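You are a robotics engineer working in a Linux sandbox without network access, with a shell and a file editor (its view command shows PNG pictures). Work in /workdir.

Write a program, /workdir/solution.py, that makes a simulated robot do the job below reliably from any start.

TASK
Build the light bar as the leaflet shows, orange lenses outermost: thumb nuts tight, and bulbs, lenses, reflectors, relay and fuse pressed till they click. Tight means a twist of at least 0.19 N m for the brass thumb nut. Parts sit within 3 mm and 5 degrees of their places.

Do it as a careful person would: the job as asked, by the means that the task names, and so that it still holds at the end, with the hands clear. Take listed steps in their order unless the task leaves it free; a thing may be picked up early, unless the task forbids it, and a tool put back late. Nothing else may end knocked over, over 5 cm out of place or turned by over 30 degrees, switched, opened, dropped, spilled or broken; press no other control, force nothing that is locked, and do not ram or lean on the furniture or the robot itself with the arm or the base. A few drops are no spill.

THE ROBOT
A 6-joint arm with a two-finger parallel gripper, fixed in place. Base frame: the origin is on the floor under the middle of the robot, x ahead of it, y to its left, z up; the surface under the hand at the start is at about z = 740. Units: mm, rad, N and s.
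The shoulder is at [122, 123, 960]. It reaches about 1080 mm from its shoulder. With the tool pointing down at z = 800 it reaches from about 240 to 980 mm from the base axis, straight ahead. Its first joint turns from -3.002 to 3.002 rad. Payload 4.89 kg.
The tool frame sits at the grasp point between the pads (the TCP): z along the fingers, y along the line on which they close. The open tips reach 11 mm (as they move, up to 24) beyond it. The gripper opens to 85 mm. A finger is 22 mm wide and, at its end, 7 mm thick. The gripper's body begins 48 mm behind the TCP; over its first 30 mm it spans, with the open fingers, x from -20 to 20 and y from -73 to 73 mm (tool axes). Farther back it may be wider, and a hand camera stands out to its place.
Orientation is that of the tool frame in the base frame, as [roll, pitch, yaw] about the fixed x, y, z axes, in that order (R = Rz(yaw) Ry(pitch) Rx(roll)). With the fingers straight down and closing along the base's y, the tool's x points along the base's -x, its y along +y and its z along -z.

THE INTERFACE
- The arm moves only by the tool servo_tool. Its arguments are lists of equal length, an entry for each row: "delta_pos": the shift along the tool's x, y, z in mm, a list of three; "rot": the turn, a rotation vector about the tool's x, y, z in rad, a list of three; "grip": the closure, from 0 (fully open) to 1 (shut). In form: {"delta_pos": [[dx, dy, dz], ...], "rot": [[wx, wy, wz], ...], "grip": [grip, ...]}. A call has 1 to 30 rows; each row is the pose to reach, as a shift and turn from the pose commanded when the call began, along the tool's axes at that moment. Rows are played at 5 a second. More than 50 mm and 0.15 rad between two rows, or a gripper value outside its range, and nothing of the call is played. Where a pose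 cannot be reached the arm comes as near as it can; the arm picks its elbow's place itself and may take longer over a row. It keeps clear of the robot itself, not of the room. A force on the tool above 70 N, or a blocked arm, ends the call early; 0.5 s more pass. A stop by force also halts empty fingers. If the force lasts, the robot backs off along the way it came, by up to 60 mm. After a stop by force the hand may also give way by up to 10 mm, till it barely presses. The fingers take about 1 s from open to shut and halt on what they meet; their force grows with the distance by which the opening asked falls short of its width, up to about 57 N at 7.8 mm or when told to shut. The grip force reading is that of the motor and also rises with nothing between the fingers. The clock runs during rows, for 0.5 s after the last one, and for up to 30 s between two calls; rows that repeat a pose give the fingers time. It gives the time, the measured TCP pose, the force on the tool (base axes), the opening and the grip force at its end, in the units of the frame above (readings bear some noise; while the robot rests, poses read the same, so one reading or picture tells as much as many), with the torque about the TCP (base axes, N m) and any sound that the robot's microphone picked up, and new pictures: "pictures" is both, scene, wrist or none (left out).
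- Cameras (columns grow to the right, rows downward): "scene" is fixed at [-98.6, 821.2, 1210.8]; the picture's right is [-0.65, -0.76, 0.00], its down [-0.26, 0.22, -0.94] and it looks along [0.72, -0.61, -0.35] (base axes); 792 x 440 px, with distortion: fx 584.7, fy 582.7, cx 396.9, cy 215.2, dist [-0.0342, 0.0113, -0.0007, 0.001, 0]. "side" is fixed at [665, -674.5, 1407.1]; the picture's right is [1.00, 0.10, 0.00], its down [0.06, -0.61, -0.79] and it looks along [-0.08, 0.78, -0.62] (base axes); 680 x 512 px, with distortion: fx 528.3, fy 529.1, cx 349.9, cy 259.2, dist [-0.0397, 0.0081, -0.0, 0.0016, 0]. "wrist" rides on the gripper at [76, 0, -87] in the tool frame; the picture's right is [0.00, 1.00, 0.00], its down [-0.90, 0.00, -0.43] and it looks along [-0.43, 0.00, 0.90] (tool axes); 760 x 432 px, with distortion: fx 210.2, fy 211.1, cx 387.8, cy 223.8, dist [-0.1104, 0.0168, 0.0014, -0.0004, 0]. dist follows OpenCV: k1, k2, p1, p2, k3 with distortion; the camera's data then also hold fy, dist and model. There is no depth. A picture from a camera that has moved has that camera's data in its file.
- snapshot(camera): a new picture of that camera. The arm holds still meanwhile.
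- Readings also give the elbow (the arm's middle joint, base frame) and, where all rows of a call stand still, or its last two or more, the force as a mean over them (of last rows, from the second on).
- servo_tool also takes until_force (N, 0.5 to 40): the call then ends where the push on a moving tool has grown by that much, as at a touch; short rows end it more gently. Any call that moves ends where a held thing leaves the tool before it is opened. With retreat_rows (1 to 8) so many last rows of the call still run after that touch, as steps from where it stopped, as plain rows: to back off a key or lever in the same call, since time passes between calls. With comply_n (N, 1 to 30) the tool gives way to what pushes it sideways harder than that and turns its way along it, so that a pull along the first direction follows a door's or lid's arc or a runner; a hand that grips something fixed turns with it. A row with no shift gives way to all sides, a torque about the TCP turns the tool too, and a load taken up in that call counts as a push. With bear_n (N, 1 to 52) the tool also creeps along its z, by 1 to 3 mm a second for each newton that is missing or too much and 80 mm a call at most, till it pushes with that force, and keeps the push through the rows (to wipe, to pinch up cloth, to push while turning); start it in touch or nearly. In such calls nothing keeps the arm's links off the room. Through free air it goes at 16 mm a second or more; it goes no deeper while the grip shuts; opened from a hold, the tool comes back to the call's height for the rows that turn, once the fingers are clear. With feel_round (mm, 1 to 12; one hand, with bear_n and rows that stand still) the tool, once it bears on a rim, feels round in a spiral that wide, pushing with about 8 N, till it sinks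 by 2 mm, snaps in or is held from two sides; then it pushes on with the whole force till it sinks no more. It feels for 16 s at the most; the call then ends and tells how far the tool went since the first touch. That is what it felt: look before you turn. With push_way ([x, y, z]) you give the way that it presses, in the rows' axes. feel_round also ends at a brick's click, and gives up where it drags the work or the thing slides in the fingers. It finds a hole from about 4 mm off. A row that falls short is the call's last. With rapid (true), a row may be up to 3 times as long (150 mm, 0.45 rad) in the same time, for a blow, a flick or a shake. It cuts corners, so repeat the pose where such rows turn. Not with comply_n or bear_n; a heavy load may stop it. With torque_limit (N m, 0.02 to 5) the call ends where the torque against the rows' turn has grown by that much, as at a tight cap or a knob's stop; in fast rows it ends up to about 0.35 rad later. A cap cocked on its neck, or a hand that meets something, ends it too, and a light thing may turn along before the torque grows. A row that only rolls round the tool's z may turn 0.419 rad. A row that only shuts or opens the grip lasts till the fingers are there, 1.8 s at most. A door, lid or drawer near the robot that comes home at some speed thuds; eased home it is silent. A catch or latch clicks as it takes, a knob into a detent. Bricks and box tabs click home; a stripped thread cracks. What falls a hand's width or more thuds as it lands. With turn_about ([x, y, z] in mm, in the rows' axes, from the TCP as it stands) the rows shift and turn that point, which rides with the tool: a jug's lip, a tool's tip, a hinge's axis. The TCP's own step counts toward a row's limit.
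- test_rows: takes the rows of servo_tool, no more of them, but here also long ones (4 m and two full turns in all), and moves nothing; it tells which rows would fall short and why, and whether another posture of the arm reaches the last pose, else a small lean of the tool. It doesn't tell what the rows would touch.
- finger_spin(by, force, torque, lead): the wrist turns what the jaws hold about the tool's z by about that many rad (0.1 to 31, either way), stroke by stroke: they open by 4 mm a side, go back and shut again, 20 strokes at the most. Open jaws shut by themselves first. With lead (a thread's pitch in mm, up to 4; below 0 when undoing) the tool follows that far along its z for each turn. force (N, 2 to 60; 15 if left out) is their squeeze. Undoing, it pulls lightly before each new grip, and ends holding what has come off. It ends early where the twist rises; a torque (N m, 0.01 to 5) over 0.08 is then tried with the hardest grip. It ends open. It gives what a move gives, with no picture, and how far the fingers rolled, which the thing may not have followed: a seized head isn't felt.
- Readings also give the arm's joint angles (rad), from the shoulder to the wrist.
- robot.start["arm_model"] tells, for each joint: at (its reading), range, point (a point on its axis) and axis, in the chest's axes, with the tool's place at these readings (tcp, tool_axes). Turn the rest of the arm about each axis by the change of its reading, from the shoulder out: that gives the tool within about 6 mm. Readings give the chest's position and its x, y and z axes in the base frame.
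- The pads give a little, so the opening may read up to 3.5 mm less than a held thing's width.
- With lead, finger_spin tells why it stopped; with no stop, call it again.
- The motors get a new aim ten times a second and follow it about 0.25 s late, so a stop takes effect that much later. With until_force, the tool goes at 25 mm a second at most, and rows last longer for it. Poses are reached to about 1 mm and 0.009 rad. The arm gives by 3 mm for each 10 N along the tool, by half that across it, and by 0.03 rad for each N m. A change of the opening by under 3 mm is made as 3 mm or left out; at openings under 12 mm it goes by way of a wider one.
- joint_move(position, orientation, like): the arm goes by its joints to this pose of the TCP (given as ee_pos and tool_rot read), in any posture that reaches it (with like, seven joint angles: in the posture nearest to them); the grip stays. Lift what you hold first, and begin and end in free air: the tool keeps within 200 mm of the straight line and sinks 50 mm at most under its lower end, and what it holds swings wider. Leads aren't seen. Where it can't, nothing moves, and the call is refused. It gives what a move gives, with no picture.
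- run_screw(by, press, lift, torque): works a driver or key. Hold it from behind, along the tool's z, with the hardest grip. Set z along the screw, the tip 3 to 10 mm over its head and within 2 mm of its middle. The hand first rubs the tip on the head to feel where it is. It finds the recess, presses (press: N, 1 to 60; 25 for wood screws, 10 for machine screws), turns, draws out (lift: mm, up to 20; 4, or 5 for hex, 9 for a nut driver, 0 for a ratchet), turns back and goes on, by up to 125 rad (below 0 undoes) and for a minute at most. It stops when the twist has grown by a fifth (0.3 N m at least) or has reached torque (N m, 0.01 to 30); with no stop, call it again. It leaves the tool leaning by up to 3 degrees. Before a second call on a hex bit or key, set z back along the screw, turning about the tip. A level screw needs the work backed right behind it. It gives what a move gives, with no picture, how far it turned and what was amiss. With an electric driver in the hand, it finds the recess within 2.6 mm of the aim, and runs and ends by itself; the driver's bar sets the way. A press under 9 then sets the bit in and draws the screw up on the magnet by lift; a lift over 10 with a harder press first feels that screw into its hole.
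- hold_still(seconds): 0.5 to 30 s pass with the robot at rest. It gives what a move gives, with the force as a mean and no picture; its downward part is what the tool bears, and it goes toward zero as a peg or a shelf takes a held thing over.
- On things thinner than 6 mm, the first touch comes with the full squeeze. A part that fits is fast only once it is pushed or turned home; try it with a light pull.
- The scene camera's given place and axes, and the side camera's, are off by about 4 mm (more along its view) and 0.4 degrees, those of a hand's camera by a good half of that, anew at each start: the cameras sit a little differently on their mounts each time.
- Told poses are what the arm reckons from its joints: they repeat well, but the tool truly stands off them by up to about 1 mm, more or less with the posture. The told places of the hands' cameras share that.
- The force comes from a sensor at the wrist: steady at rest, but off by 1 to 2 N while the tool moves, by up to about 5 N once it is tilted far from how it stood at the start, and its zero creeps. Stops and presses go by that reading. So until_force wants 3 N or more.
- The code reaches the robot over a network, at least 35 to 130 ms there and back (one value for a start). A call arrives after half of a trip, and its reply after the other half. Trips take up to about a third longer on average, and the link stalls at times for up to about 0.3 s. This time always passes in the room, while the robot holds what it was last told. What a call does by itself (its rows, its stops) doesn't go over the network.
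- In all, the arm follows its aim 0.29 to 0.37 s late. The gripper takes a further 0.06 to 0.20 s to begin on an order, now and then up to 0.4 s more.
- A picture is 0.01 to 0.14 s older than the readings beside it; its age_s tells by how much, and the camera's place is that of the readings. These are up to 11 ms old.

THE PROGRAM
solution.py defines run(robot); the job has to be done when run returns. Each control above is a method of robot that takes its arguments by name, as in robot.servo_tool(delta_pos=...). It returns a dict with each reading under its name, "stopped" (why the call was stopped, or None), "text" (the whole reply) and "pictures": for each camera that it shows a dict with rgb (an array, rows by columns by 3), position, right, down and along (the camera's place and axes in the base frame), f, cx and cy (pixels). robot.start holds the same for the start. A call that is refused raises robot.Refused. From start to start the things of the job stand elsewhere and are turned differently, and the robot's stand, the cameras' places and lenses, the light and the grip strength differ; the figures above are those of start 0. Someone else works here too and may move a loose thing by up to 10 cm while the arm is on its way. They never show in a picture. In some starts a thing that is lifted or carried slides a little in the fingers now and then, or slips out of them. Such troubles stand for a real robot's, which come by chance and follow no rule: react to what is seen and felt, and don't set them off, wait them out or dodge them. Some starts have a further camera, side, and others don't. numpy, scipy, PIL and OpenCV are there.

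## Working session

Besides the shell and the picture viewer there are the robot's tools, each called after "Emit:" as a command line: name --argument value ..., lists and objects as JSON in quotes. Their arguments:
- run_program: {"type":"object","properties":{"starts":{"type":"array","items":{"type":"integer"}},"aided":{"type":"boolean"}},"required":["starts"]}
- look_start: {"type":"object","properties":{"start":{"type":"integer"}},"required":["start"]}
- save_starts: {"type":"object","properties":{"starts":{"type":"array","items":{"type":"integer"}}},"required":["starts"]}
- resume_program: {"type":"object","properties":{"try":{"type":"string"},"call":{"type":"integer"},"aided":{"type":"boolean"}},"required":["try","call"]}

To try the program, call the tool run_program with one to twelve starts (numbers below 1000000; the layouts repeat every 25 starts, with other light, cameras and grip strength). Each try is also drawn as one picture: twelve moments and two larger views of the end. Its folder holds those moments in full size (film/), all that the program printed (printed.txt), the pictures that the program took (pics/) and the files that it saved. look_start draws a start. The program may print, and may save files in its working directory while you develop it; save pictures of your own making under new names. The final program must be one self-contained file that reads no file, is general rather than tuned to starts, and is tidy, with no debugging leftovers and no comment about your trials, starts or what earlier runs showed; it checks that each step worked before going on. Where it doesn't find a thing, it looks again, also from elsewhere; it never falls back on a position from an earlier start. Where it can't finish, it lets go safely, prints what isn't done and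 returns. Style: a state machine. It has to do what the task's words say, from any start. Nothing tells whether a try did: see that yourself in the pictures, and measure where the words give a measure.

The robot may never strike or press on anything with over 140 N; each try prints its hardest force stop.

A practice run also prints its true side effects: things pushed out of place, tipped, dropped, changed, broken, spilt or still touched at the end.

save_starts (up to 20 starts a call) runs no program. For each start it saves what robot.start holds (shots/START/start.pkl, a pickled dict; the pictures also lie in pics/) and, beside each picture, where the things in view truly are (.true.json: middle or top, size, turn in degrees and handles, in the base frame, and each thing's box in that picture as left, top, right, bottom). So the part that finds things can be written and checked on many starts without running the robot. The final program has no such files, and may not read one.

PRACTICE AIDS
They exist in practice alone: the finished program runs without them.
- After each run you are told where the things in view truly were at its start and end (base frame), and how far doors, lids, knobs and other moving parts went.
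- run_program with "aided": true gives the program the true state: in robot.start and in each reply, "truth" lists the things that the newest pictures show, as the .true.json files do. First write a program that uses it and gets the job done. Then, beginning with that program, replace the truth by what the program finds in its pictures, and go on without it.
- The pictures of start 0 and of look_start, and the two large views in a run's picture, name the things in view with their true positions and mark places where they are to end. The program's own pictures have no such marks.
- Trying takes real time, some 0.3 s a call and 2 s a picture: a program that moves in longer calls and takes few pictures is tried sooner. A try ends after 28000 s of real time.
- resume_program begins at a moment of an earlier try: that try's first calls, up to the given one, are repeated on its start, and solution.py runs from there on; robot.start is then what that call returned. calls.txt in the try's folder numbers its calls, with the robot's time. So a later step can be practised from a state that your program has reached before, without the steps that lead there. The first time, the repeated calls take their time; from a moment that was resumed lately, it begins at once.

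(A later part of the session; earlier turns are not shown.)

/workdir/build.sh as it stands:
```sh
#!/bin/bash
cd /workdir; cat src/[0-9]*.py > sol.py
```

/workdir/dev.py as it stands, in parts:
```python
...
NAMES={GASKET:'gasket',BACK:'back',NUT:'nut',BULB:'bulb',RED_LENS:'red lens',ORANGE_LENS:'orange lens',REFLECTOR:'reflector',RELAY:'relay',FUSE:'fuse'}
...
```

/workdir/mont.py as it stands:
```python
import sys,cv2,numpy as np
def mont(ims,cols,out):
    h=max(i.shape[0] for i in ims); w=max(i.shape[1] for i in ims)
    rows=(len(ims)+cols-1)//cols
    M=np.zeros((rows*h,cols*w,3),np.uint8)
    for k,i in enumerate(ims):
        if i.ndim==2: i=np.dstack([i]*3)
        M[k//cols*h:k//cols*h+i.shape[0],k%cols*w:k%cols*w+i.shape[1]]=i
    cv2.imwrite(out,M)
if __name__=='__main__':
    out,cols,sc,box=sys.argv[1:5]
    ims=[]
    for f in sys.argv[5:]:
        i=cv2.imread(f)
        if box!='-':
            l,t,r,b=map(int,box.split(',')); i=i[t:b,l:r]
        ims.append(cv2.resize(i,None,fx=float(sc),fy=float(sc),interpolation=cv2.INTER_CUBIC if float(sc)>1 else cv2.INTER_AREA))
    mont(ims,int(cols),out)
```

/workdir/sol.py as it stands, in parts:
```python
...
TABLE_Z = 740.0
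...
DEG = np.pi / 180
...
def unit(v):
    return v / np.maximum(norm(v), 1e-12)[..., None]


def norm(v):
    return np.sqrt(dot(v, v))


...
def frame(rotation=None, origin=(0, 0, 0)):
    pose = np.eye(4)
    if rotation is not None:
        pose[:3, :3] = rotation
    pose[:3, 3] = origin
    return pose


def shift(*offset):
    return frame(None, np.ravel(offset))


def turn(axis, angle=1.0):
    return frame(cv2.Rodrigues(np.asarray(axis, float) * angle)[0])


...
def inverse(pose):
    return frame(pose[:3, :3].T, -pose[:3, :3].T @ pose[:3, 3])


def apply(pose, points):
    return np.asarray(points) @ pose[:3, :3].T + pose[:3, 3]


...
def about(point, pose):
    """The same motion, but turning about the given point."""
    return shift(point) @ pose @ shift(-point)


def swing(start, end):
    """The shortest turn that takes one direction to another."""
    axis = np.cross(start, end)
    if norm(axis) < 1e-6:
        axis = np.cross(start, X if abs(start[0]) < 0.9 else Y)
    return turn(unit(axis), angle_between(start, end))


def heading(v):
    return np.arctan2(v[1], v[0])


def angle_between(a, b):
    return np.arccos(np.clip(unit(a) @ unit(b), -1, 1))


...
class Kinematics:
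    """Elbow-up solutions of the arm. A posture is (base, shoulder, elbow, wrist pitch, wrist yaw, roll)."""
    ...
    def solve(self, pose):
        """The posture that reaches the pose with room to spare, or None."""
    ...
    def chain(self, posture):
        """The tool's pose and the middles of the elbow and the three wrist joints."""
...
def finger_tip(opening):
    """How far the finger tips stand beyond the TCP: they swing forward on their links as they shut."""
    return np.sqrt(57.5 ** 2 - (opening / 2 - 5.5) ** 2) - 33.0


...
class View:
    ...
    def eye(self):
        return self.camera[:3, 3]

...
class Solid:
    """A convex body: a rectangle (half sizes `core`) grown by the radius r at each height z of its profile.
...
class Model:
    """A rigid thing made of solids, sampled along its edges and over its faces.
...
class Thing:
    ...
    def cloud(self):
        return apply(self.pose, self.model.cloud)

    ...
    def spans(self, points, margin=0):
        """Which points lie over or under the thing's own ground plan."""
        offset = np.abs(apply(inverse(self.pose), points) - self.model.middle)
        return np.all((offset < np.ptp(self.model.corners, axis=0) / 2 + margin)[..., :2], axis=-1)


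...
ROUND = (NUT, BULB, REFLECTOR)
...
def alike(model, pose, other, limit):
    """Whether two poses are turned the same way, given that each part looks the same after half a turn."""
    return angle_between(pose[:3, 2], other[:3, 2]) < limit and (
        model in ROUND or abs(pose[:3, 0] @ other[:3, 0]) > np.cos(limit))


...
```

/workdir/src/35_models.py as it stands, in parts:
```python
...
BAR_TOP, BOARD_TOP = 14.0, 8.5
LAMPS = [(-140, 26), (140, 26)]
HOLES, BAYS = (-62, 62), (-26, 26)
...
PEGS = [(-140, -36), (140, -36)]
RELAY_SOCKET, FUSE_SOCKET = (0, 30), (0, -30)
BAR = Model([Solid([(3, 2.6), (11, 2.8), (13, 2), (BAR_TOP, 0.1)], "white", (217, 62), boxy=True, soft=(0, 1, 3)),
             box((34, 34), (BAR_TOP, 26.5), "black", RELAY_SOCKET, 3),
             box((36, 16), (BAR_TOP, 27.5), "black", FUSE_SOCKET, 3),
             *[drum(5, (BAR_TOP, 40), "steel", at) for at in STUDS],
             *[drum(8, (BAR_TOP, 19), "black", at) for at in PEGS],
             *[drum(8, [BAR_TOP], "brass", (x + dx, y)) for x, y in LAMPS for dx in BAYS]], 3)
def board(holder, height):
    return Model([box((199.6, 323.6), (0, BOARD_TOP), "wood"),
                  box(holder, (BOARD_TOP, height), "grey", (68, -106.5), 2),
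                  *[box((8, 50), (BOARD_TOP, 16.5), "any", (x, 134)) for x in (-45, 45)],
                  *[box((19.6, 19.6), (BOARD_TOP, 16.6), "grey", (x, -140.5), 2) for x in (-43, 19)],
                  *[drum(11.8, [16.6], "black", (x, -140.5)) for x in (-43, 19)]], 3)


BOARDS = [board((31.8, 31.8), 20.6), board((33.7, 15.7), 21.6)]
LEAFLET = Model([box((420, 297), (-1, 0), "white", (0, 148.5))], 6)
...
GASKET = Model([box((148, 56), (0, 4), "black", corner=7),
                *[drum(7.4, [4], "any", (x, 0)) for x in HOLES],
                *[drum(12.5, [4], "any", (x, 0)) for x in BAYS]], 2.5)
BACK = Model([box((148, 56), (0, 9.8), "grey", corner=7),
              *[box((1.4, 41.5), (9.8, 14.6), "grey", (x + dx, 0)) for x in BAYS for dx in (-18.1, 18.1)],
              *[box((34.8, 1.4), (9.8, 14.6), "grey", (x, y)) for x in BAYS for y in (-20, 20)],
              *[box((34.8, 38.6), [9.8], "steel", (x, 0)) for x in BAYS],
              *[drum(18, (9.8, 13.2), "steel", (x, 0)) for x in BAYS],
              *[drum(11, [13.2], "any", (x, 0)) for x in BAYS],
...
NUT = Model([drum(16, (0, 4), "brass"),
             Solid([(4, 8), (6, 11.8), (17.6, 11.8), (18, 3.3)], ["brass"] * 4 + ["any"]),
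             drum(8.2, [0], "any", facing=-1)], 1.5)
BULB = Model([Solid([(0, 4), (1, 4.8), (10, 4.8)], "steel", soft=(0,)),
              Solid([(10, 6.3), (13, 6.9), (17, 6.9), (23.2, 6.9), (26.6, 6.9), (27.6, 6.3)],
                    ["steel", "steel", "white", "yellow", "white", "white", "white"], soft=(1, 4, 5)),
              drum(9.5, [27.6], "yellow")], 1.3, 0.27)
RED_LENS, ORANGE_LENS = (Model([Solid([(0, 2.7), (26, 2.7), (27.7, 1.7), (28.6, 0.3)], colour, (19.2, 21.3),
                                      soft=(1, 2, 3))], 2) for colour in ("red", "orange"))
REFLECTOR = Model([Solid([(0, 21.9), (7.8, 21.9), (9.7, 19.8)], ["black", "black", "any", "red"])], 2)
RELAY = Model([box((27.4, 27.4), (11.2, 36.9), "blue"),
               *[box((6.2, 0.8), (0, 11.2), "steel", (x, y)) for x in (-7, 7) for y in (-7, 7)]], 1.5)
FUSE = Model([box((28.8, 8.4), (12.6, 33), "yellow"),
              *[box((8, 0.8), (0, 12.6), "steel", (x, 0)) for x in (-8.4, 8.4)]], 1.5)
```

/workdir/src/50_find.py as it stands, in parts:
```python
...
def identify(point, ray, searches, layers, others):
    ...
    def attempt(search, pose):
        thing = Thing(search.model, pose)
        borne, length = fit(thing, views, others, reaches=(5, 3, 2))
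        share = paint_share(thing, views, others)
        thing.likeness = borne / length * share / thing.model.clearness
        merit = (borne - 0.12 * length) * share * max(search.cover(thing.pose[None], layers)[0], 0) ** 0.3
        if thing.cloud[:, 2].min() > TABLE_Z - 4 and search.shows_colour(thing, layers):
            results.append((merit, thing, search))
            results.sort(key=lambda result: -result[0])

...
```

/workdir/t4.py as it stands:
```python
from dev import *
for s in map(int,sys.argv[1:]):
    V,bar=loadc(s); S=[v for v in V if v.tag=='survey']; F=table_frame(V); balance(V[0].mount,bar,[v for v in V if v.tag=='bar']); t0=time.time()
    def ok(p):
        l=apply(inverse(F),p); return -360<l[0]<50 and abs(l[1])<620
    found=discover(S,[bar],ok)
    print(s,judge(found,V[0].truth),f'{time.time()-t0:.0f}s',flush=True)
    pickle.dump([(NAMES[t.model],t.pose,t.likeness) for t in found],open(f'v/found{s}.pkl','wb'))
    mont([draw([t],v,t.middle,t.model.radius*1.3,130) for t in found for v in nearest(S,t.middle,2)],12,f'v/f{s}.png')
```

```bash
cd /workdir && sed -i 's/drum(11.8, \[16.6\], "black"/drum(11.8, [16.6], "any"/' src/35_models.py && cat > src/55_job.py <<'E'
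# ---------------------------------------------------------------- the job

@dataclass(eq=False)
class Kind:
    name: str
    model: Model
    body: tuple  # the heights between which the fingers may take it
    entry: float  # how far above its seat it first meets what guides it
    rests: tuple  # which of its directions point up where it is put down to be gripped anew, best first
    clicks: bool = True
    drop: float = 0.0  # how far above its seat it may be let go

    @cached_property
    def grips(self):
        """Ways to take it: the tool's axes and the pads' middle in its frame, its width, and the gripped face."""
        found = []
        for axis in range(self.model in ROUND, 3 if self.model.radius < 30 else 2):
            heights = self.model.corners[:, 2]
            body = self.model.corners[heights < 0.1 if axis == 2 else (heights >= self.body[0]) & (heights <= self.body[1])]
            low, high = body.min(0), body.max(0)
            if axis == 2:
                high[2] = heights.max()
            elif self.model in ROUND:
                low[0] = high[0] = 0
            size, middle = high - low, (high + low) / 2
            face = np.array(list(itertools.product(*[
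                np.linspace(-side / 2, side / 2, int(side) + 1) if k != axis else [0] for k, side in enumerate(size)])))
            for angle, flip in itertools.product(np.arange(0, 360, 7.5) * DEG, (0, np.pi)):
                pose = shift(middle) @ swing(Y, np.eye(3)[axis]) @ turn(Y, angle) @ turn(Z, flip)
                found.append((pose, size[axis], (face @ pose[:3, :3])[:, ::2]))
        return found


KINDS = {kind.model: kind for kind in [
    Kind("gasket", GASKET, (0, 4), 26, (Z,), clicks=False, drop=3.0),
    Kind("lamp back", BACK, (0, 9.8), 22, (Z,), clicks=False),
    Kind("thumb nut", NUT, (6, 17.6), 12, (Z, X), clicks=False),
    Kind("bulb", BULB, (13, 26.6), 10, (X,)),
    Kind("red lens", RED_LENS, (0, 26), 5, (Z, X, Y)),
    Kind("orange lens", ORANGE_LENS, (0, 26), 5, (Z, X, Y)),
    Kind("reflector", REFLECTOR, (0, 7.8), 5, (Z, X)),
    Kind("relay", RELAY, (11.2, 36.9), 11.2, (X, Y)),
    Kind("fuse", FUSE, (12.6, 33), 12.6, (Y,))]}


@dataclass(eq=False)
class Job:
    """One part's place: `spot` in the frame of the bar, or of the part that fills the `host` job."""
    kind: Kind
    where: str
    spot: tuple
    host: "Job" = None
    part: Thing = None
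    done: bool = False
    attempts: int = 0

    def __str__(self):
        return f"{self.where} {self.kind.name}".strip()


def leaflet_jobs():
    sides = list(zip(("left", "right"), LAMPS))
    backs = [Job(KINDS[BACK], side, (x, y, BAR_TOP + 4)) for side, (x, y) in sides]
    ends = [(back, f"{back.where} {end}", sign * np.sign(back.spot[0]))
            for back in backs for end, sign in (("outer", 1), ("inner", -1))]
    return [*[Job(KINDS[GASKET], side, (x, y, BAR_TOP)) for side, (x, y) in sides],
            *backs,
            *[Job(KINDS[NUT], end, tuple(np.add(back.spot, (way * HOLES[1], 0, 10)))) for back, end, way in ends],
            *[Job(KINDS[BULB], end, (way * BAYS[1], 0, 3.2), back) for back, end, way in ends],
            *[Job(KINDS[RED_LENS], back.where, (way * BAYS[1], 0, 10), back) for back, _, way in ends[1::2]],
            *[Job(KINDS[ORANGE_LENS], back.where, (way * BAYS[1], 0, 10), back) for back, _, way in ends[::2]],
            *[Job(KINDS[REFLECTOR], side, (*peg, BAR_TOP)) for (side, _), peg in zip(sides, PEGS)],
            Job(KINDS[RELAY], "", (*RELAY_SOCKET, 15.3)),
            Job(KINDS[FUSE], "", (*FUSE_SOCKET, 15))]


E
cat > src/60_scene.py <<'E'
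# ---------------------------------------------------------------- what is known of the bench

class Bench:
    def __init__(self):
        self.bar, self.leaflet, self.boards, self.cloth = None, None, [], np.zeros((0, 3))
        self.loose, self.fitted = [], []

    @property
    def level(self):
        return self.bar.pose[2, 3] if self.bar else TABLE_Z

    def things(self, without=None):
        return [thing for thing in [self.bar, *self.boards, *self.fitted, *self.loose] if thing and thing is not without]

    def neighbours(self, thing):
        return [other for other in self.things(thing)
                if norm(other.middle - thing.middle) < other.model.radius + thing.model.radius + 40]

    def seat(self, job):
        return (job.host.part if job.host else self.bar).pose @ shift(job.spot)

    def move_bar(self, pose):
        for thing in self.fitted:
            thing.pose = pose @ inverse(self.bar.pose) @ thing.pose
        self.bar.pose = pose

    def floor(self, points):
        """The height of the table, a board or the bar's plate under each point."""
        heights = np.full(len(points), self.level)
        for thing, top in [(board, BOARD_TOP) for board in self.boards] + [(self.bar, BAR_TOP)]:
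            heights[thing.spans(points, 2)] = self.level + top
        return heights

    def obstacles(self, without=None):
        """Points on all that stands above the floor, grown sideways by as much as its place is uncertain."""
        clouds = [self.cloth, self.leaflet.cloud if self.leaflet else np.zeros((0, 3))]
        for thing in self.things(without):
            model, margin = thing.model, 1.2 if thing in self.loose else 0.5
            skin = apply(thing.pose, model.skin) + model.normals @ thing.pose[:3, :3].T * [margin, margin, 0]
            clouds += [skin[skin[:, 2] > self.floor(skin) + 1], apply(thing.pose, model.points)]
        return np.vstack(clouds)


E
cat > src/65_plan.py <<'E'
# ---------------------------------------------------------------- planning grips

def hand_corners(opening):
    """Outermost points of the fingers, the gripper's body and the camera, in the tool frame."""
    half, tip = opening / 2, finger_tip(opening)
    ledges = [(11, half, tip), (11, half + 8, tip), (14, half + 31, tip - 46), (20, max(half + 31, 66), -60), (36, 36, -75)]
    return np.array([(a * x, b * y, z) for x, y, z in ledges for a in (-1, 1) for b in (-1, 1)]
                    + [(94, -25, -78), (94, 25, -78), (102, 0, -105)])


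def headroom(points, opening):
    """How far the hand can advance along its z before it meets any of the points (in the tool frame)."""
    x, y, z = np.abs(points[:, 0]), np.abs(points[:, 1]), points[:, 2]
    out, tip = y - opening / 2, finger_tip(opening)
    front = np.select(
        [(x < 11.3) & (out > -0.3) & (out < 8), (x < 15) & (out > 0) & (out < 33), (x < 21) & (out < 20),
         (x < 21) & (y < max(opening / 2 + 33, 68)), (np.hypot(x, y) < 46) | (np.abs(points[:, 0] - 65) < 35) & (y < 30)],
        [tip, tip - 17 - 1.1 * np.maximum(out - 8, 0), tip - 38, -45, -72], -1000)
    return (z - front).min(initial=1000)


@dataclass
class Move:
    """Takes a part, seen in `pose`, with the tool at `grip` in its frame, and brings it to `target`."""
    cost: float
    pose: np.ndarray = None
    grip: np.ndarray = None
    width: float = 0.0
    opening: float = 0.0
    target: np.ndarray = None
    final: bool = False


class Planner:
    SAFE_HEIGHT = 72  # above the table, for the lowest point of the hand and of what it holds
    RELEASE = 9  # how much wider than a part the fingers open to let it go

    def __init__(self, kinematics, bench):
        self.kinematics, self.bench = kinematics, bench

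    def outward(self, point):
        return unit((point - self.kinematics.origin) * [1, 1, 0])

    def raised(self, pose, load=np.zeros((0, 3))):
        """The pose, lifted till the hand and the load's points (in the tool frame) are at the safe height."""
        lowest = apply(pose, np.vstack([hand_corners(0), hand_corners(85), load]))[:, 2].min()
        return shift(Z * max(self.bench.level + self.SAFE_HEIGHT - lowest, 0)) @ pose

    def arm_is_clear(self, posture):
        pose, joints = self.kinematics.chain(posture)
        links = np.vstack([np.linspace(a, b, 5) for a, b in zip(joints, [*joints[1:], apply(pose, -130 * Z)])])
        if links[:, 2].min() < self.bench.level + 85:
            return False
        if not self.bench.leaflet:
            return True
        hand = apply(pose, hand_corners(60))
        offset = np.abs(apply(inverse(self.bench.leaflet.pose), np.vstack([links, hand])) - LEAFLET.middle)
        gaps = norm(np.maximum(offset - np.ptp(LEAFLET.corners, axis=0) / 2, 0))
        return gaps[:len(links)].min() > 75 and gaps[len(links):].min() > 10

    def effort(self, pose):
        """How awkward a pose of the tool is; infinite where the arm can't take it."""
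        lean = angle_between(pose[:3, 2], -Z)
        posture = self.kinematics.solve(pose) if lean < 69 * DEG else None
        if posture is None or not self.arm_is_clear(posture):
            return np.inf
        return lean ** 2 + 0.02 * posture[5] ** 2 + 0.15 / posture[2] + 0.2 / np.sin(posture[4]) - 0.2

    def room(self, pose, opening, obstacles):
        """How far the hand can advance from the pose and still keep off the floor and the obstacles."""
        corners = apply(pose, hand_corners(opening))
        above = corners[:, 2] - self.bench.floor(corners) - np.where(np.arange(len(corners)) < 8, 1.0, 4.0)
        return min(above.min() / -pose[2, 2], headroom(apply(inverse(pose), obstacles), opening) - 0.8)

    def options(self, poses, grip):
        efforts = [(self.effort(pose @ grip), k) for k, pose in enumerate(poses) if pose[2, :3] @ grip[:3, 2] < -0.35]
        return [(effort, poses[k]) for effort, k in sorted(efforts) if effort < np.inf]

    def best_move(self, part, targets, final):
        """The cheapest way to bring the part to one of the target poses in one grip, if there is any."""
        kind, best = KINDS[part.model], Move(12.0)
        obstacles, reach = self.bench.obstacles(part), 135 + part.model.radius
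        here = np.vstack([obstacles[norm(obstacles - part.middle) < reach], part.cloud[::3]])
        there = obstacles[norm(obstacles - targets[0][:3, 3]) < reach]
        slides = (0, -15, 15, -30, 30, -45, 45, -58, 58) if part.model.radius > 50 else (0, -3, 3, -6, 6, -9, 9)
        choices = []
        for grip, width, face in kind.grips:
            if not (final and part.model is NUT) or grip[2, 2] < -0.999:
                picks = self.options(twins(part.model, part.pose, False), grip)
                places = self.options(targets, grip) if picks else []
                choices += [(picks[0][0] + places[0][0], grip, width, face, picks, places)] if places else []
        for least, centred, width, face, picks, places in sorted(choices, key=lambda choice: choice[0]):
            for slide in slides[:1] if final and part.model is NUT else slides:
                grip = centred @ shift(slide, 0, -finger_tip(width))
                band = face[np.abs(face[:, 0] - slide) < 11] - (slide, 0)
                if not len(band):
                    continue
                deepest = min(band[:, 1].min() + 20, band[:, 1].max() + 3, 4.3 if final and part.model is NUT else 99)
                bound = least + hold_cost(band, deepest, slide)
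                starts = [(effort + 2 / spare, pose, width + 2 * spare,
                           min(self.room(pose @ grip, width + gap, here) for gap in (2, spare, 2 * spare)))
                          for effort, pose in picks if bound + effort - picks[0][0] + 0.25 < best.cost
                          for spare in (8, 4.5, 2.2)]
                starts = [start for start in starts if start[3] > band[:, 1].min() + 2.5]
                ends = [(effort, target, min(self.room(target @ grip, width + gap, there) for gap in (0, self.RELEASE)))
                        for effort, target in places if starts and bound + effort - places[0][0] < best.cost]
                for start, end in itertools.product(frontier(starts), frontier(ends)):
                    depth = min(start[-1], end[-1], deepest)
                    move = Move(start[0] + end[0] + hold_cost(band, depth, slide), start[1], grip @ shift(Z * depth),
                                width, start[2], end[1], final)
                    if move.cost < best.cost and self.can_lift(move, part.model):
                        best = move
        return best if best.pose is not None else None

    def can_lift(self, move, model):
        load = apply(inverse(move.grip), model.corners)
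        return all(self.effort(tool) < np.inf and self.effort(self.raised(tool, load)) < np.inf
                   for tool in (move.pose @ move.grip, move.target @ move.grip))

    def to_seat(self, part, job):
        return self.best_move(part, twins(part.model, shift(Z * job.kind.drop) @ self.bench.seat(job), True), True)

    def free_spots(self, part):
        """Level places between the boards with room round them, the handiest first."""
        corners = np.vstack([apply(board.pose, board.model.corners) for board in self.bench.boards])[:, :2]
        outline = cv2.convexHull(np.float32(corners))
        grid = np.mgrid[tuple(slice(low, high, 15) for low, high in zip(corners.min(0), corners.max(0)))].reshape(2, -1).T
        grid = grid[[cv2.pointPolygonTest(outline, point.tolist(), True) > part.model.radius / 2 + 20 for point in grid]]
        spots = np.column_stack([grid, self.bench.floor(np.insert(grid, 2, self.bench.level, axis=1))])
        space = cKDTree(self.bench.obstacles(part)[:, :2]).query(grid)[0] - part.model.radius
        reach = norm(grid - self.kinematics.origin[:2])
        costs = 60 / np.maximum(space + 10, 0.1) + np.abs(reach - 580) / 150 + norm(spots - part.middle) / 1000
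        chosen = []
        for spot in spots[np.argsort(costs)][np.sort(costs) < 12]:
            if all(norm(spot - other) > 60 for other in chosen):
                chosen.append(spot)
        return chosen[:3]

    def aside(self, part, job=None):
        """A move to a free place. With a job, it leaves the part so that it can then go to its seat,
        or failing that, turned a step that way."""
        kind, halfway = KINDS[part.model], None
        for spot in self.free_spots(part):
            for up in kind.rests:
                lying = swing(up, Z) @ shift(-part.model.middle)
                lying[2, 3] -= apply(lying, part.model.corners)[:, 2].min()
                targets = [shift(spot) @ turn(Z, yaw * DEG) @ lying @ turn(Z, spin)
                           for yaw in range(0, 360, 20) for spin in (0, np.pi)[:1 + (up[2] == 0)]]
                for _ in range(4):
                    move = self.best_move(part, targets, False)
                    if not move:
                        break
                    if not job or self.leads_on(part, move.target, job):
                        return move
                    if not halfway and part.pose[2, 2] < -0.5:
                        halfway = move
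                    targets = [target for target in targets if not alike(part.model, target, move.target, 30 * DEG)]
                    if not targets or halfway and len(kind.rests) == 2 and part.model in ROUND:
                        break
            if halfway:
                return halfway
        return None

    def leads_on(self, part, pose, job):
        actual, part.pose = part.pose, pose
        move, part.pose = self.to_seat(part, job), actual
        return move is not None


def twins(model, pose, all_round):
    """Poses in which the part looks the same; the first has its y level."""
    if model not in ROUND:
        return [pose, pose @ turn(Z, np.pi)][:1 + all_round]
    level = np.arctan2(pose[2, 1], pose[2, 0]) if abs(pose[2, 2]) < 0.999 else 0
    return [pose @ turn(Z, level + spin * DEG) for spin in range(0, 360 if all_round else 180, 15)]


def frontier(options):
    """Drops the options (cost first, room last) that a cheaper one with as much room makes needless."""
    kept = []
    for option in sorted(options, key=lambda option: option[0]):
        if not kept or option[-1] > kept[-1][-1] + 0.2:
            kept.append(option)
    return kept


def hold_cost(band, depth, slide):
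    """How insecure a hold is, from the points of the gripped face that lie in line with the pads."""
    held = band[band[:, 1] < depth]
    bite = np.minimum(depth - held[:, 1], 11 - np.abs(held[:, 0])).max(initial=0)
    if bite < 2.5:
        return np.inf
    return 5 / bite + (5 + norm(held.mean(0) + (slide, 0)) / 4) / (norm(held.std(0)) + 0.1) + abs(slide) / 40


E
./build.sh; cat >> dev.py <<'E'
INV={v:k for k,v in NAMES.items()}
def world(s):
    w=pickle.load(open(f'v/world{s}.pkl','rb')); b=Bench(); b.bar=Thing(BAR,shift(w['bar'][:3,3])@turn(Z,heading(w['bar'][:3,0]))); b.boards=[Thing(BOARDS[i],shift(0,0,b.level-740)@p) for i,p in w['boards']]; b.leaflet=Thing(LEAFLET,w['leaflet'])
    b.loose=[Thing(INV[n],p) for n,p in w['parts']]
    return b,Planner(Kinematics(pickle.load(open(f'shots/{s}/start.pkl','rb'))),b)
def lean(p): return int(round(angle_between(p[:3,2],-Z)/DEG*(1 if p[2,0]>-.02 else -1)))
E
cat > t7.py <<'E'
from dev import *
for s in map(int,sys.argv[1:]):
    b,P=world(s); t0=time.time(); out=[]
    for job in leaflet_jobs():
        c=sorted([t for t in b.loose if t.model is job.kind.model],key=lambda t:norm(t.middle-b.seat(job)[:3,3]))
        if not c: out.append('none'); continue
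        t=c[0]; txt=job.kind.name.split()[-1][:3]
        for k in range(3):
            m=P.to_seat(t,job) or P.aside(t,job)
            if not m: txt+=f' FAIL{t.middle.round()}{t.pose[:3,2]}'; break
            if not m.final or m.cost>4.6: txt+=f" {'' if m.final else 'A'}{m.cost:.1f}({lean(m.pose@m.grip)},{lean(m.target@m.grip)},{m.opening-m.width:.0f})"
            t.pose=m.target
            if m.final: break
        t.pose=b.seat(job); job.part=t; b.loose.remove(t); b.fitted.append(t)
        if len(txt)>3: out.append(txt)
    print(s,'; '.join(out),f'{time.time()-t0:.0f}s',flush=True)
E
export OMP_NUM_THREADS=1; timeout 500 python t7.py 0 1
```

```text
0 bul A2.4(-15,0,16) 5.9(-22,68,16); bul A3.4(-30,0,16) 6.4(52,-38,16); bul A2.8(1,-8,16) 7.3(-38,52,16); len A3.3(-36,52,16); len A3.2(34,-52,16); fus 5.7(49,-52,9) 25s
1 gas FAIL[927. 580. 759.][-0. -0.  1.]; nut A5.6(52,-38,16) A3.7(45,-45,16); nut A4.0(-47,45,16); bul 5.9(-37,68,4); bul A2.3(0,0,16) 6.4(52,-38,16); bul A2.4(10,0,16) 6.1(-22,68,16); bul 7.2(34,-52,4); len A3.3(-37,52,16); len A3.2(-44,45,16) 23s/workdir/sol.py:177: RuntimeWarning: invalid value encountered in sqrt
  return np.sqrt(57.5 ** 2 - (opening / 2 - 5.5) ** 2) - 33.0
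```

```bash
cd /workdir && python mont.py v/a.png 3 1 - runs/004_start0/film/0[2579]*.png runs/004_start0/film/1*.png
```

```text
(no output)
```

View /workdir/v/a.png

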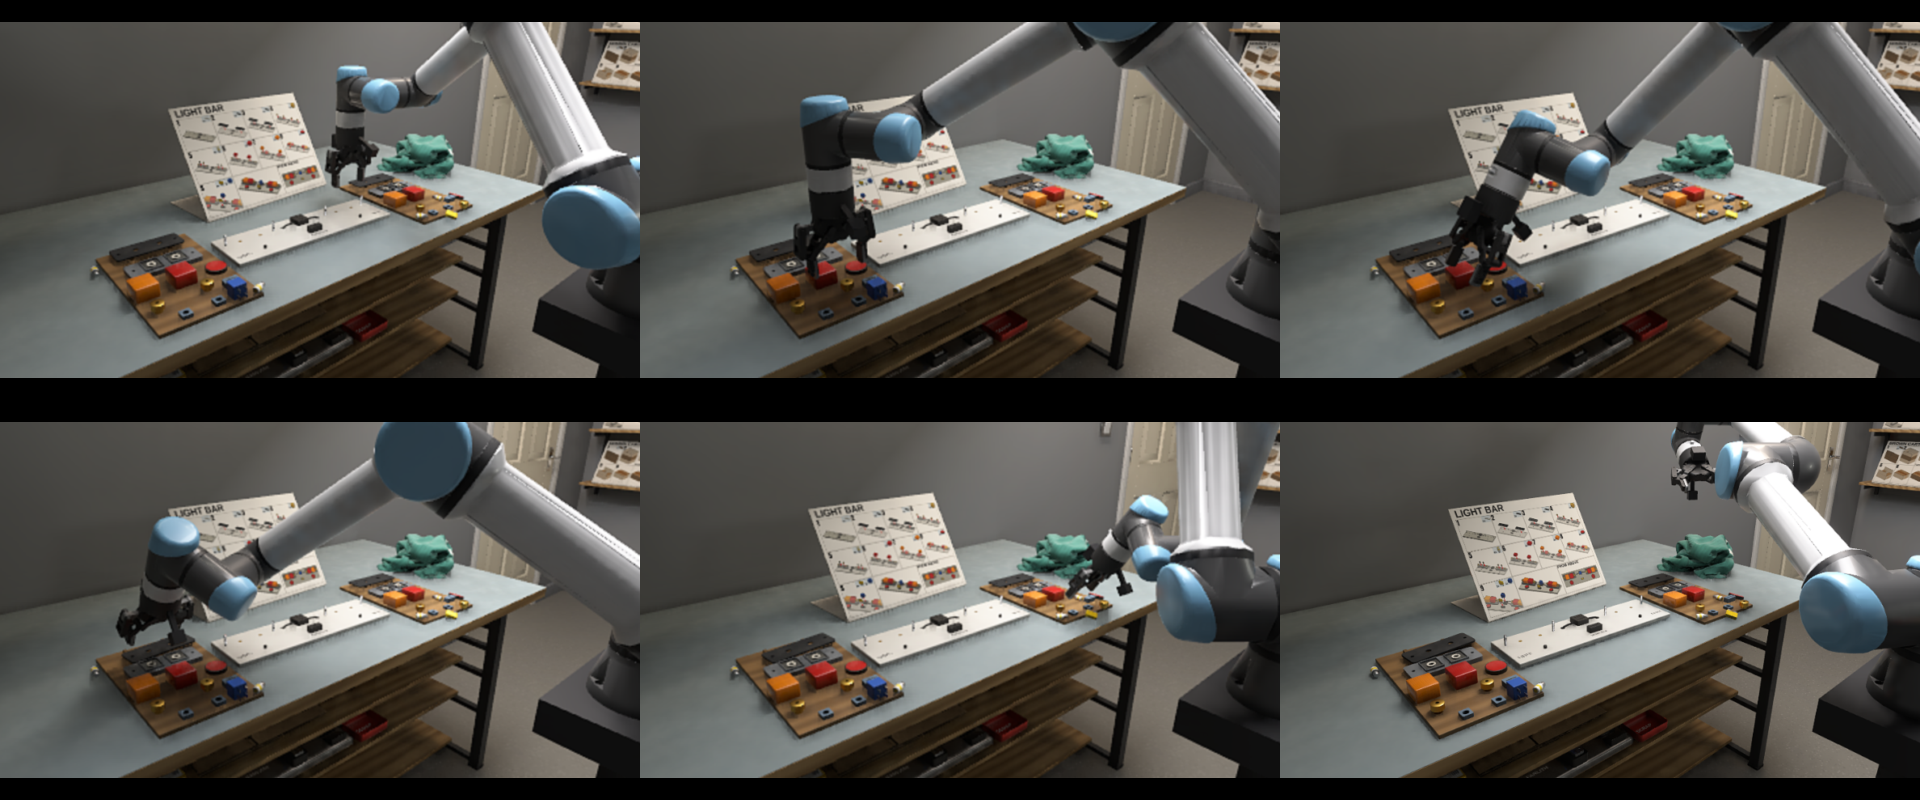

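```bash
cd /workdir && python - <<'E'
s=open('src/55_job.py').read()
s=s.replace("            face = np.array(list(itertools.product(*[","            if size[axis] > 60:\n                continue\n            face = np.array(list(itertools.product(*[")
open('src/55_job.py','w').write(s)
s=open('src/35_models.py').read()
a=s.index('RED_LENS, ORANGE_LENS'); b=s.index('REFLECTOR = ')
s=s[:a]+'''RED_LENS, ORANGE_LENS = (Model([Solid([(0, 2.7), (26, 2.7), (27.7, 1.7), (28.6, 0.3)], paint, (19.2, 21.3), soft=(1, 3)),
                                Solid([(0, 0.3)], paint, (19.2, 21.2), boxy=True, facing=-1)], 2, 0.45)
                         for paint in ("red", "orange"))
'''+s[b:]
open('src/35_models.py','w').write(s)
s=open('src/50_find.py').read()
s=s.replace("        if thing.cloud[:, 2].min() > TABLE_Z - 4 and","        if thing.model in (RED_LENS, ORANGE_LENS) and thing.pose[2, 2] < 0.5:\n            merit *= 0.75\n        if thing.cloud[:, 2].min() > TABLE_Z - 4 and")
open('src/50_find.py','w').write(s)
s=open('src/65_plan.py').read()
s=s.replace("[(94, -25, -78), (94, 25, -78), (102, 0, -105)]","[(x, y, z) for x, z in ((98, -75), (108, -100)) for y in (-24, 24)]")
s=s.replace("(np.abs(points[:, 0] - 65) < 35) & (y < 30)","(np.abs(points[:, 0] - 70) < 40) & (y < 26)")
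s=s.replace("if lean < 69 * DEG","if lean < 63 * DEG").replace("return lean ** 2 + 0.02","return lean ** 2 + 3 * max(lean - 0.85, 0) + 0.02")
s=s.replace('''    def options(self, poses, grip):
        efforts = [(self.effort(pose @ grip), k) for k, pose in enumerate(poses) if pose[2, :3] @ grip[:3, 2] < -0.35]
''','''    def options(self, poses, grip, bias=0.0):
        """The part's poses that a grip reaches, easiest first. `bias` counts against its top pointing outward."""
        efforts = [(self.effort(pose @ grip) + bias * (1 + pose[:3, 2] @ self.outward(pose[:3, 3])), k)
                   for k, pose in enumerate(poses) if pose[2, :3] @ grip[:3, 2] < -0.45]
''')
s=s.replace("places = self.options(targets, grip) if picks","places = self.options(targets, grip, 0 if final else 0.5) if picks")
s=s.replace('''    def best_move(self, part, targets, final):
        """The cheapest way to bring the part to one of the target poses in one grip, if there is any."""
        kind, best = KINDS[part.model], Move(12.0)
        obstacles, reach = self.bench.obstacles(part), 135 + part.model.radius
''','''    def best_move(self, part, targets, final, skew=0.0):
        """The cheapest way to bring the part to one of the target poses in one grip, if there is any.
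        With `skew`, the fingers turn it by that much where it lies as they shut."""
        kind, best = KINDS[part.model], Move(12.0)
        obstacles, reach = self.bench.obstacles(part), 135 + part.model.radius
        part = Thing(part.model, about(part.middle, turn(Z, skew)) @ part.pose)
''')
s=s.replace("for spare in (8, 4.5, 2.2)]","for spare in np.array([8, 4.5, 2.2]) + 16 * abs(skew)]")
s=s.replace('''        return self.best_move(part, twins(part.model, shift(Z * job.kind.drop) @ self.bench.seat(job), True), True)
''','''        targets = twins(part.model, shift(Z * job.kind.drop) @ self.bench.seat(job), True)
        skews = (0, 8, -8, 15, -15, 22, -22) if part.model.radius > 50 else (0,)
        return next(filter(None, (self.best_move(part, targets, True, skew * DEG) for skew in skews)), None)
''')
s=s.replace("        choices = []\n","        choices, poses = [], twins(part.model, part.pose, False)\n").replace("self.options(twins(part.model, part.pose, False), grip)","self.options(poses, grip)")
open('src/65_plan.py','w').write(s)
E
./build.sh; cat > t8.py <<'E'
import pickle
for s in range(25):
    w=pickle.load(open(f'v/world{s}.pkl','rb')); w['parts']=w['parts'][:4]+[f[:2] for f in pickle.load(open(f'v/found{s}.pkl','rb'))]; pickle.dump(w,open(f'v/world{s}.pkl','wb'))
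E
export OMP_NUM_THREADS=1; (python t4.py $(seq 0 12) > v/o1.txt 2>&1 &  python t4.py $(seq 13 24) > v/o2.txt 2>&1; wait); python t8.py; grep '!!' v/o1.txt v/o2.txt; (python t7.py $(seq 0 12) > v/o1.txt 2>&1 &  python t7.py $(seq 13 24) > v/o2.txt 2>&1; wait); cat v/o1.txt v/o2.txt | sed 's/,16)/)/g'
```

```text
v/o1.txt:10 nut 1.00 | bulb!!3 0.97 | red  1.00 e2.1 | oran 0.91 | refl 1.00 | rela 1.00 | fuse 1.00 12s
0 bul A2.4(-15,0) 7.5(-38,52); bul A3.4(-30,0) 7.5(-38,52); bul 5.0(-31,60); bul A2.8(1,-8) 7.5(-38,52); fus 5.9(49,-52,9) 19s
1 gas FAIL[927. 580. 759.][-0. -0.  1.]; nut A6.0(51,-37) A4.2(-45,45); nut A4.5(-47,45); bul 7.0(-47,52,4); bul A2.4(0,0) 7.6(-38,52); bul A2.4(10,0) 7.6(-38,52); bul 7.4(34,-52,4); fus 4.6(47,-45) 18s
2 nut A6.0(52,-38) A4.2(-45,45); bul A2.8(10,0) 7.5(-38,52); bul 6.2(40,-45); bul A2.7(2,7) 7.5(-38,52); bul A2.4(1,0) 7.5(-38,52); fus 7.1(47,-45,4) 23s
3 nut A4.5(48,-45); bul 6.6(-37,52); bul 6.0(-35,52); bul 8.2(35,-52,4); fus A2.2(-24,0) 14s
4 gas FAIL[929. 584. 759.][ 0.   -0.01  1.  ]; bul 7.8(38,-52); bul A2.8(1,0,9) 7.6(38,-52); bul 7.2(52,-38,4); bul A2.4(1,0) 7.5(-38,52) 16s
5 nut A6.0(51,-38) A4.2(-45,45); bul A2.4(2,0) 7.5(-38,52); bul 5.4(-41,45); bul 6.6(-38,52) 16s
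6 gas 6.1(45,45); nut A2.9(-11,-7); bul A3.0(-8,-8) 7.5(-38,52); bul 8.7(52,-38); bul A2.5(1,0) 7.5(-38,52); bul A3.1(0,-8,9) 7.5(-38,52); rel A1.8(8,7); fus 4.6(46,-45) 22s
7 nut A4.7(50,-45); bul A2.3(0,0) 7.5(-38,52); bul 5.0(34,-60); bul 6.3(50,-38); bul 6.4(51,-38) 16s
8 bul A4.0(3,15,9) 7.5(-38,52); bul A3.4(-20,-15) 7.5(-38,52); bul A2.4(2,0) 7.5(-38,52); bul 6.2(-47,38) 31s
9 gas 7.1(53,52,28); bac 4.8(-23,-23,4); bul A3.7(-23,22) 7.6(-38,52); bul 6.5(-50,37); bul 6.5(52,-38); bul A2.3(0,0) 7.5(-38,52); rel A3.3(-46,45) 21s
10 gas FAIL[867. 674. 759.][ 0.   -0.01  1.  ]; nut A3.0(-17,-15); bul 5.0(29,-60); bul A2.7(-6,-8) 7.6(-38,52); none; fus 9.1(-47,45,4) 13s
11 bul A2.5(0,0) 7.6(38,-52); bul 7.6(31,-60); bul 8.3(54,-38,4) 11s
12 bul A2.4(5,0) 7.5(-38,52); bul A2.5(1,0) 7.6(-38,52); bul A2.7(6,7) 7.4(-38,52); bul 6.1(44,-38); fus FAIL[ 560. -186.  754.][ 0.27  0.96 -0.  ] 23s
13 bul 7.6(38,-52); bul 6.6(51,-38); bul A3.6(-30,15) 7.5(-38,52); bul 6.8(-37,52,9); rel A3.7(44,45); fus 6.9(41,-52,9) 19s
14 gas 6.1(45,45); nut A6.0(52,-37) A4.2(-45,45); nut FAIL[598. 687. 752.][ 0.01  1.   -0.04]; bul A3.8(-38,8) 7.6(-38,52); bul A2.7(-9,-8) 7.6(38,-52); bul A4.2(-15,15) 7.6(-38,52); bul A2.4(1,0) 7.5(-38,52); fus 6.8(51,-52,9) 38s
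15 nut A4.6(48,-45); bul A2.4(3,0) 7.5(-38,52); bul A2.5(9,0) 7.5(-38,52); bul A4.0(12,15) 7.5(-38,52); bul A5.2(1,30) 7.5(-38,52); fus A3.0(1,0) 4.8(38,-52) 30s
16 gas 7.1(53,52,28); nut FAIL[541. 832. 752.][-0.02  1.   -0.06]; bul A2.9(2,0,9) 7.5(-38,52); bul A3.2(1,15) 7.6(38,-52); bul A2.4(2,0) 7.5(-38,52); bul A3.3(1,15,9) 7.5(-38,52); rel A1.7(2,0); fus 5.2(46,-45,4) 36s
17 bul A2.4(2,0) 7.5(-38,52); bul 6.3(44,-45); bul 6.7(54,-38); bul 5.1(46,-45); ref 4.7(7,0) 17s
18 bul A3.2(1,15) 7.5(-38,52); bul A2.6(3,0) 7.6(38,-52); bul A2.4(2,0) 7.5(-38,52); bul 7.9(43,-52,9); ref 4.7(-3,0) 26s
19 bul A3.1(15,-15) 7.5(-38,52); bul 8.3(-47,52,9); bul A2.6(3,0,9) 7.5(-38,52); bul A3.3(8,7) 7.5(-38,52); ref 4.7(-4,0); fus A2.1(-27,0) 30s
20 bul A2.5(0,0) 7.5(-38,52); bul A2.3(2,0) 7.5(-38,52); bul A2.9(18,15) 7.5(-38,52); bul A2.3(5,0) 7.5(-38,52) 19s
21 nut A6.2(52,-38) A4.2(-45,45); nut A8.1(-42,52); bul A2.9(8,7) 7.5(-38,52); bul A2.4(0,0) 7.6(38,-52); bul 6.3(48,-38); bul A2.3(1,0) 7.5(-38,52); len A3.4(-46,45) 19s
22 nut A3.4(-23,-30); bul 6.2(26,-60); bul A2.4(2,0) 7.5(-38,52); bul A4.4(-8,22) 7.5(-38,52); bul FAIL[785. 732. 747.][ 0.99  0.11 -0.01]; ref 4.9(-2,0); fus A3.0(0,0) 6.3(-45,45) 30s
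23 gas 7.2(53,52); bul 6.5(51,-38); bul 5.2(-47,45,9); bul 6.8(-37,52); fus 5.4(49,-52,9) 10s
24 bul A2.9(1,7) 7.5(-38,52); bul 6.4(36,-60); bul 6.0(-38,52); bul A2.4(1,0) 7.5(-38,52); fus 7.4(-42,52,4) 16s
```

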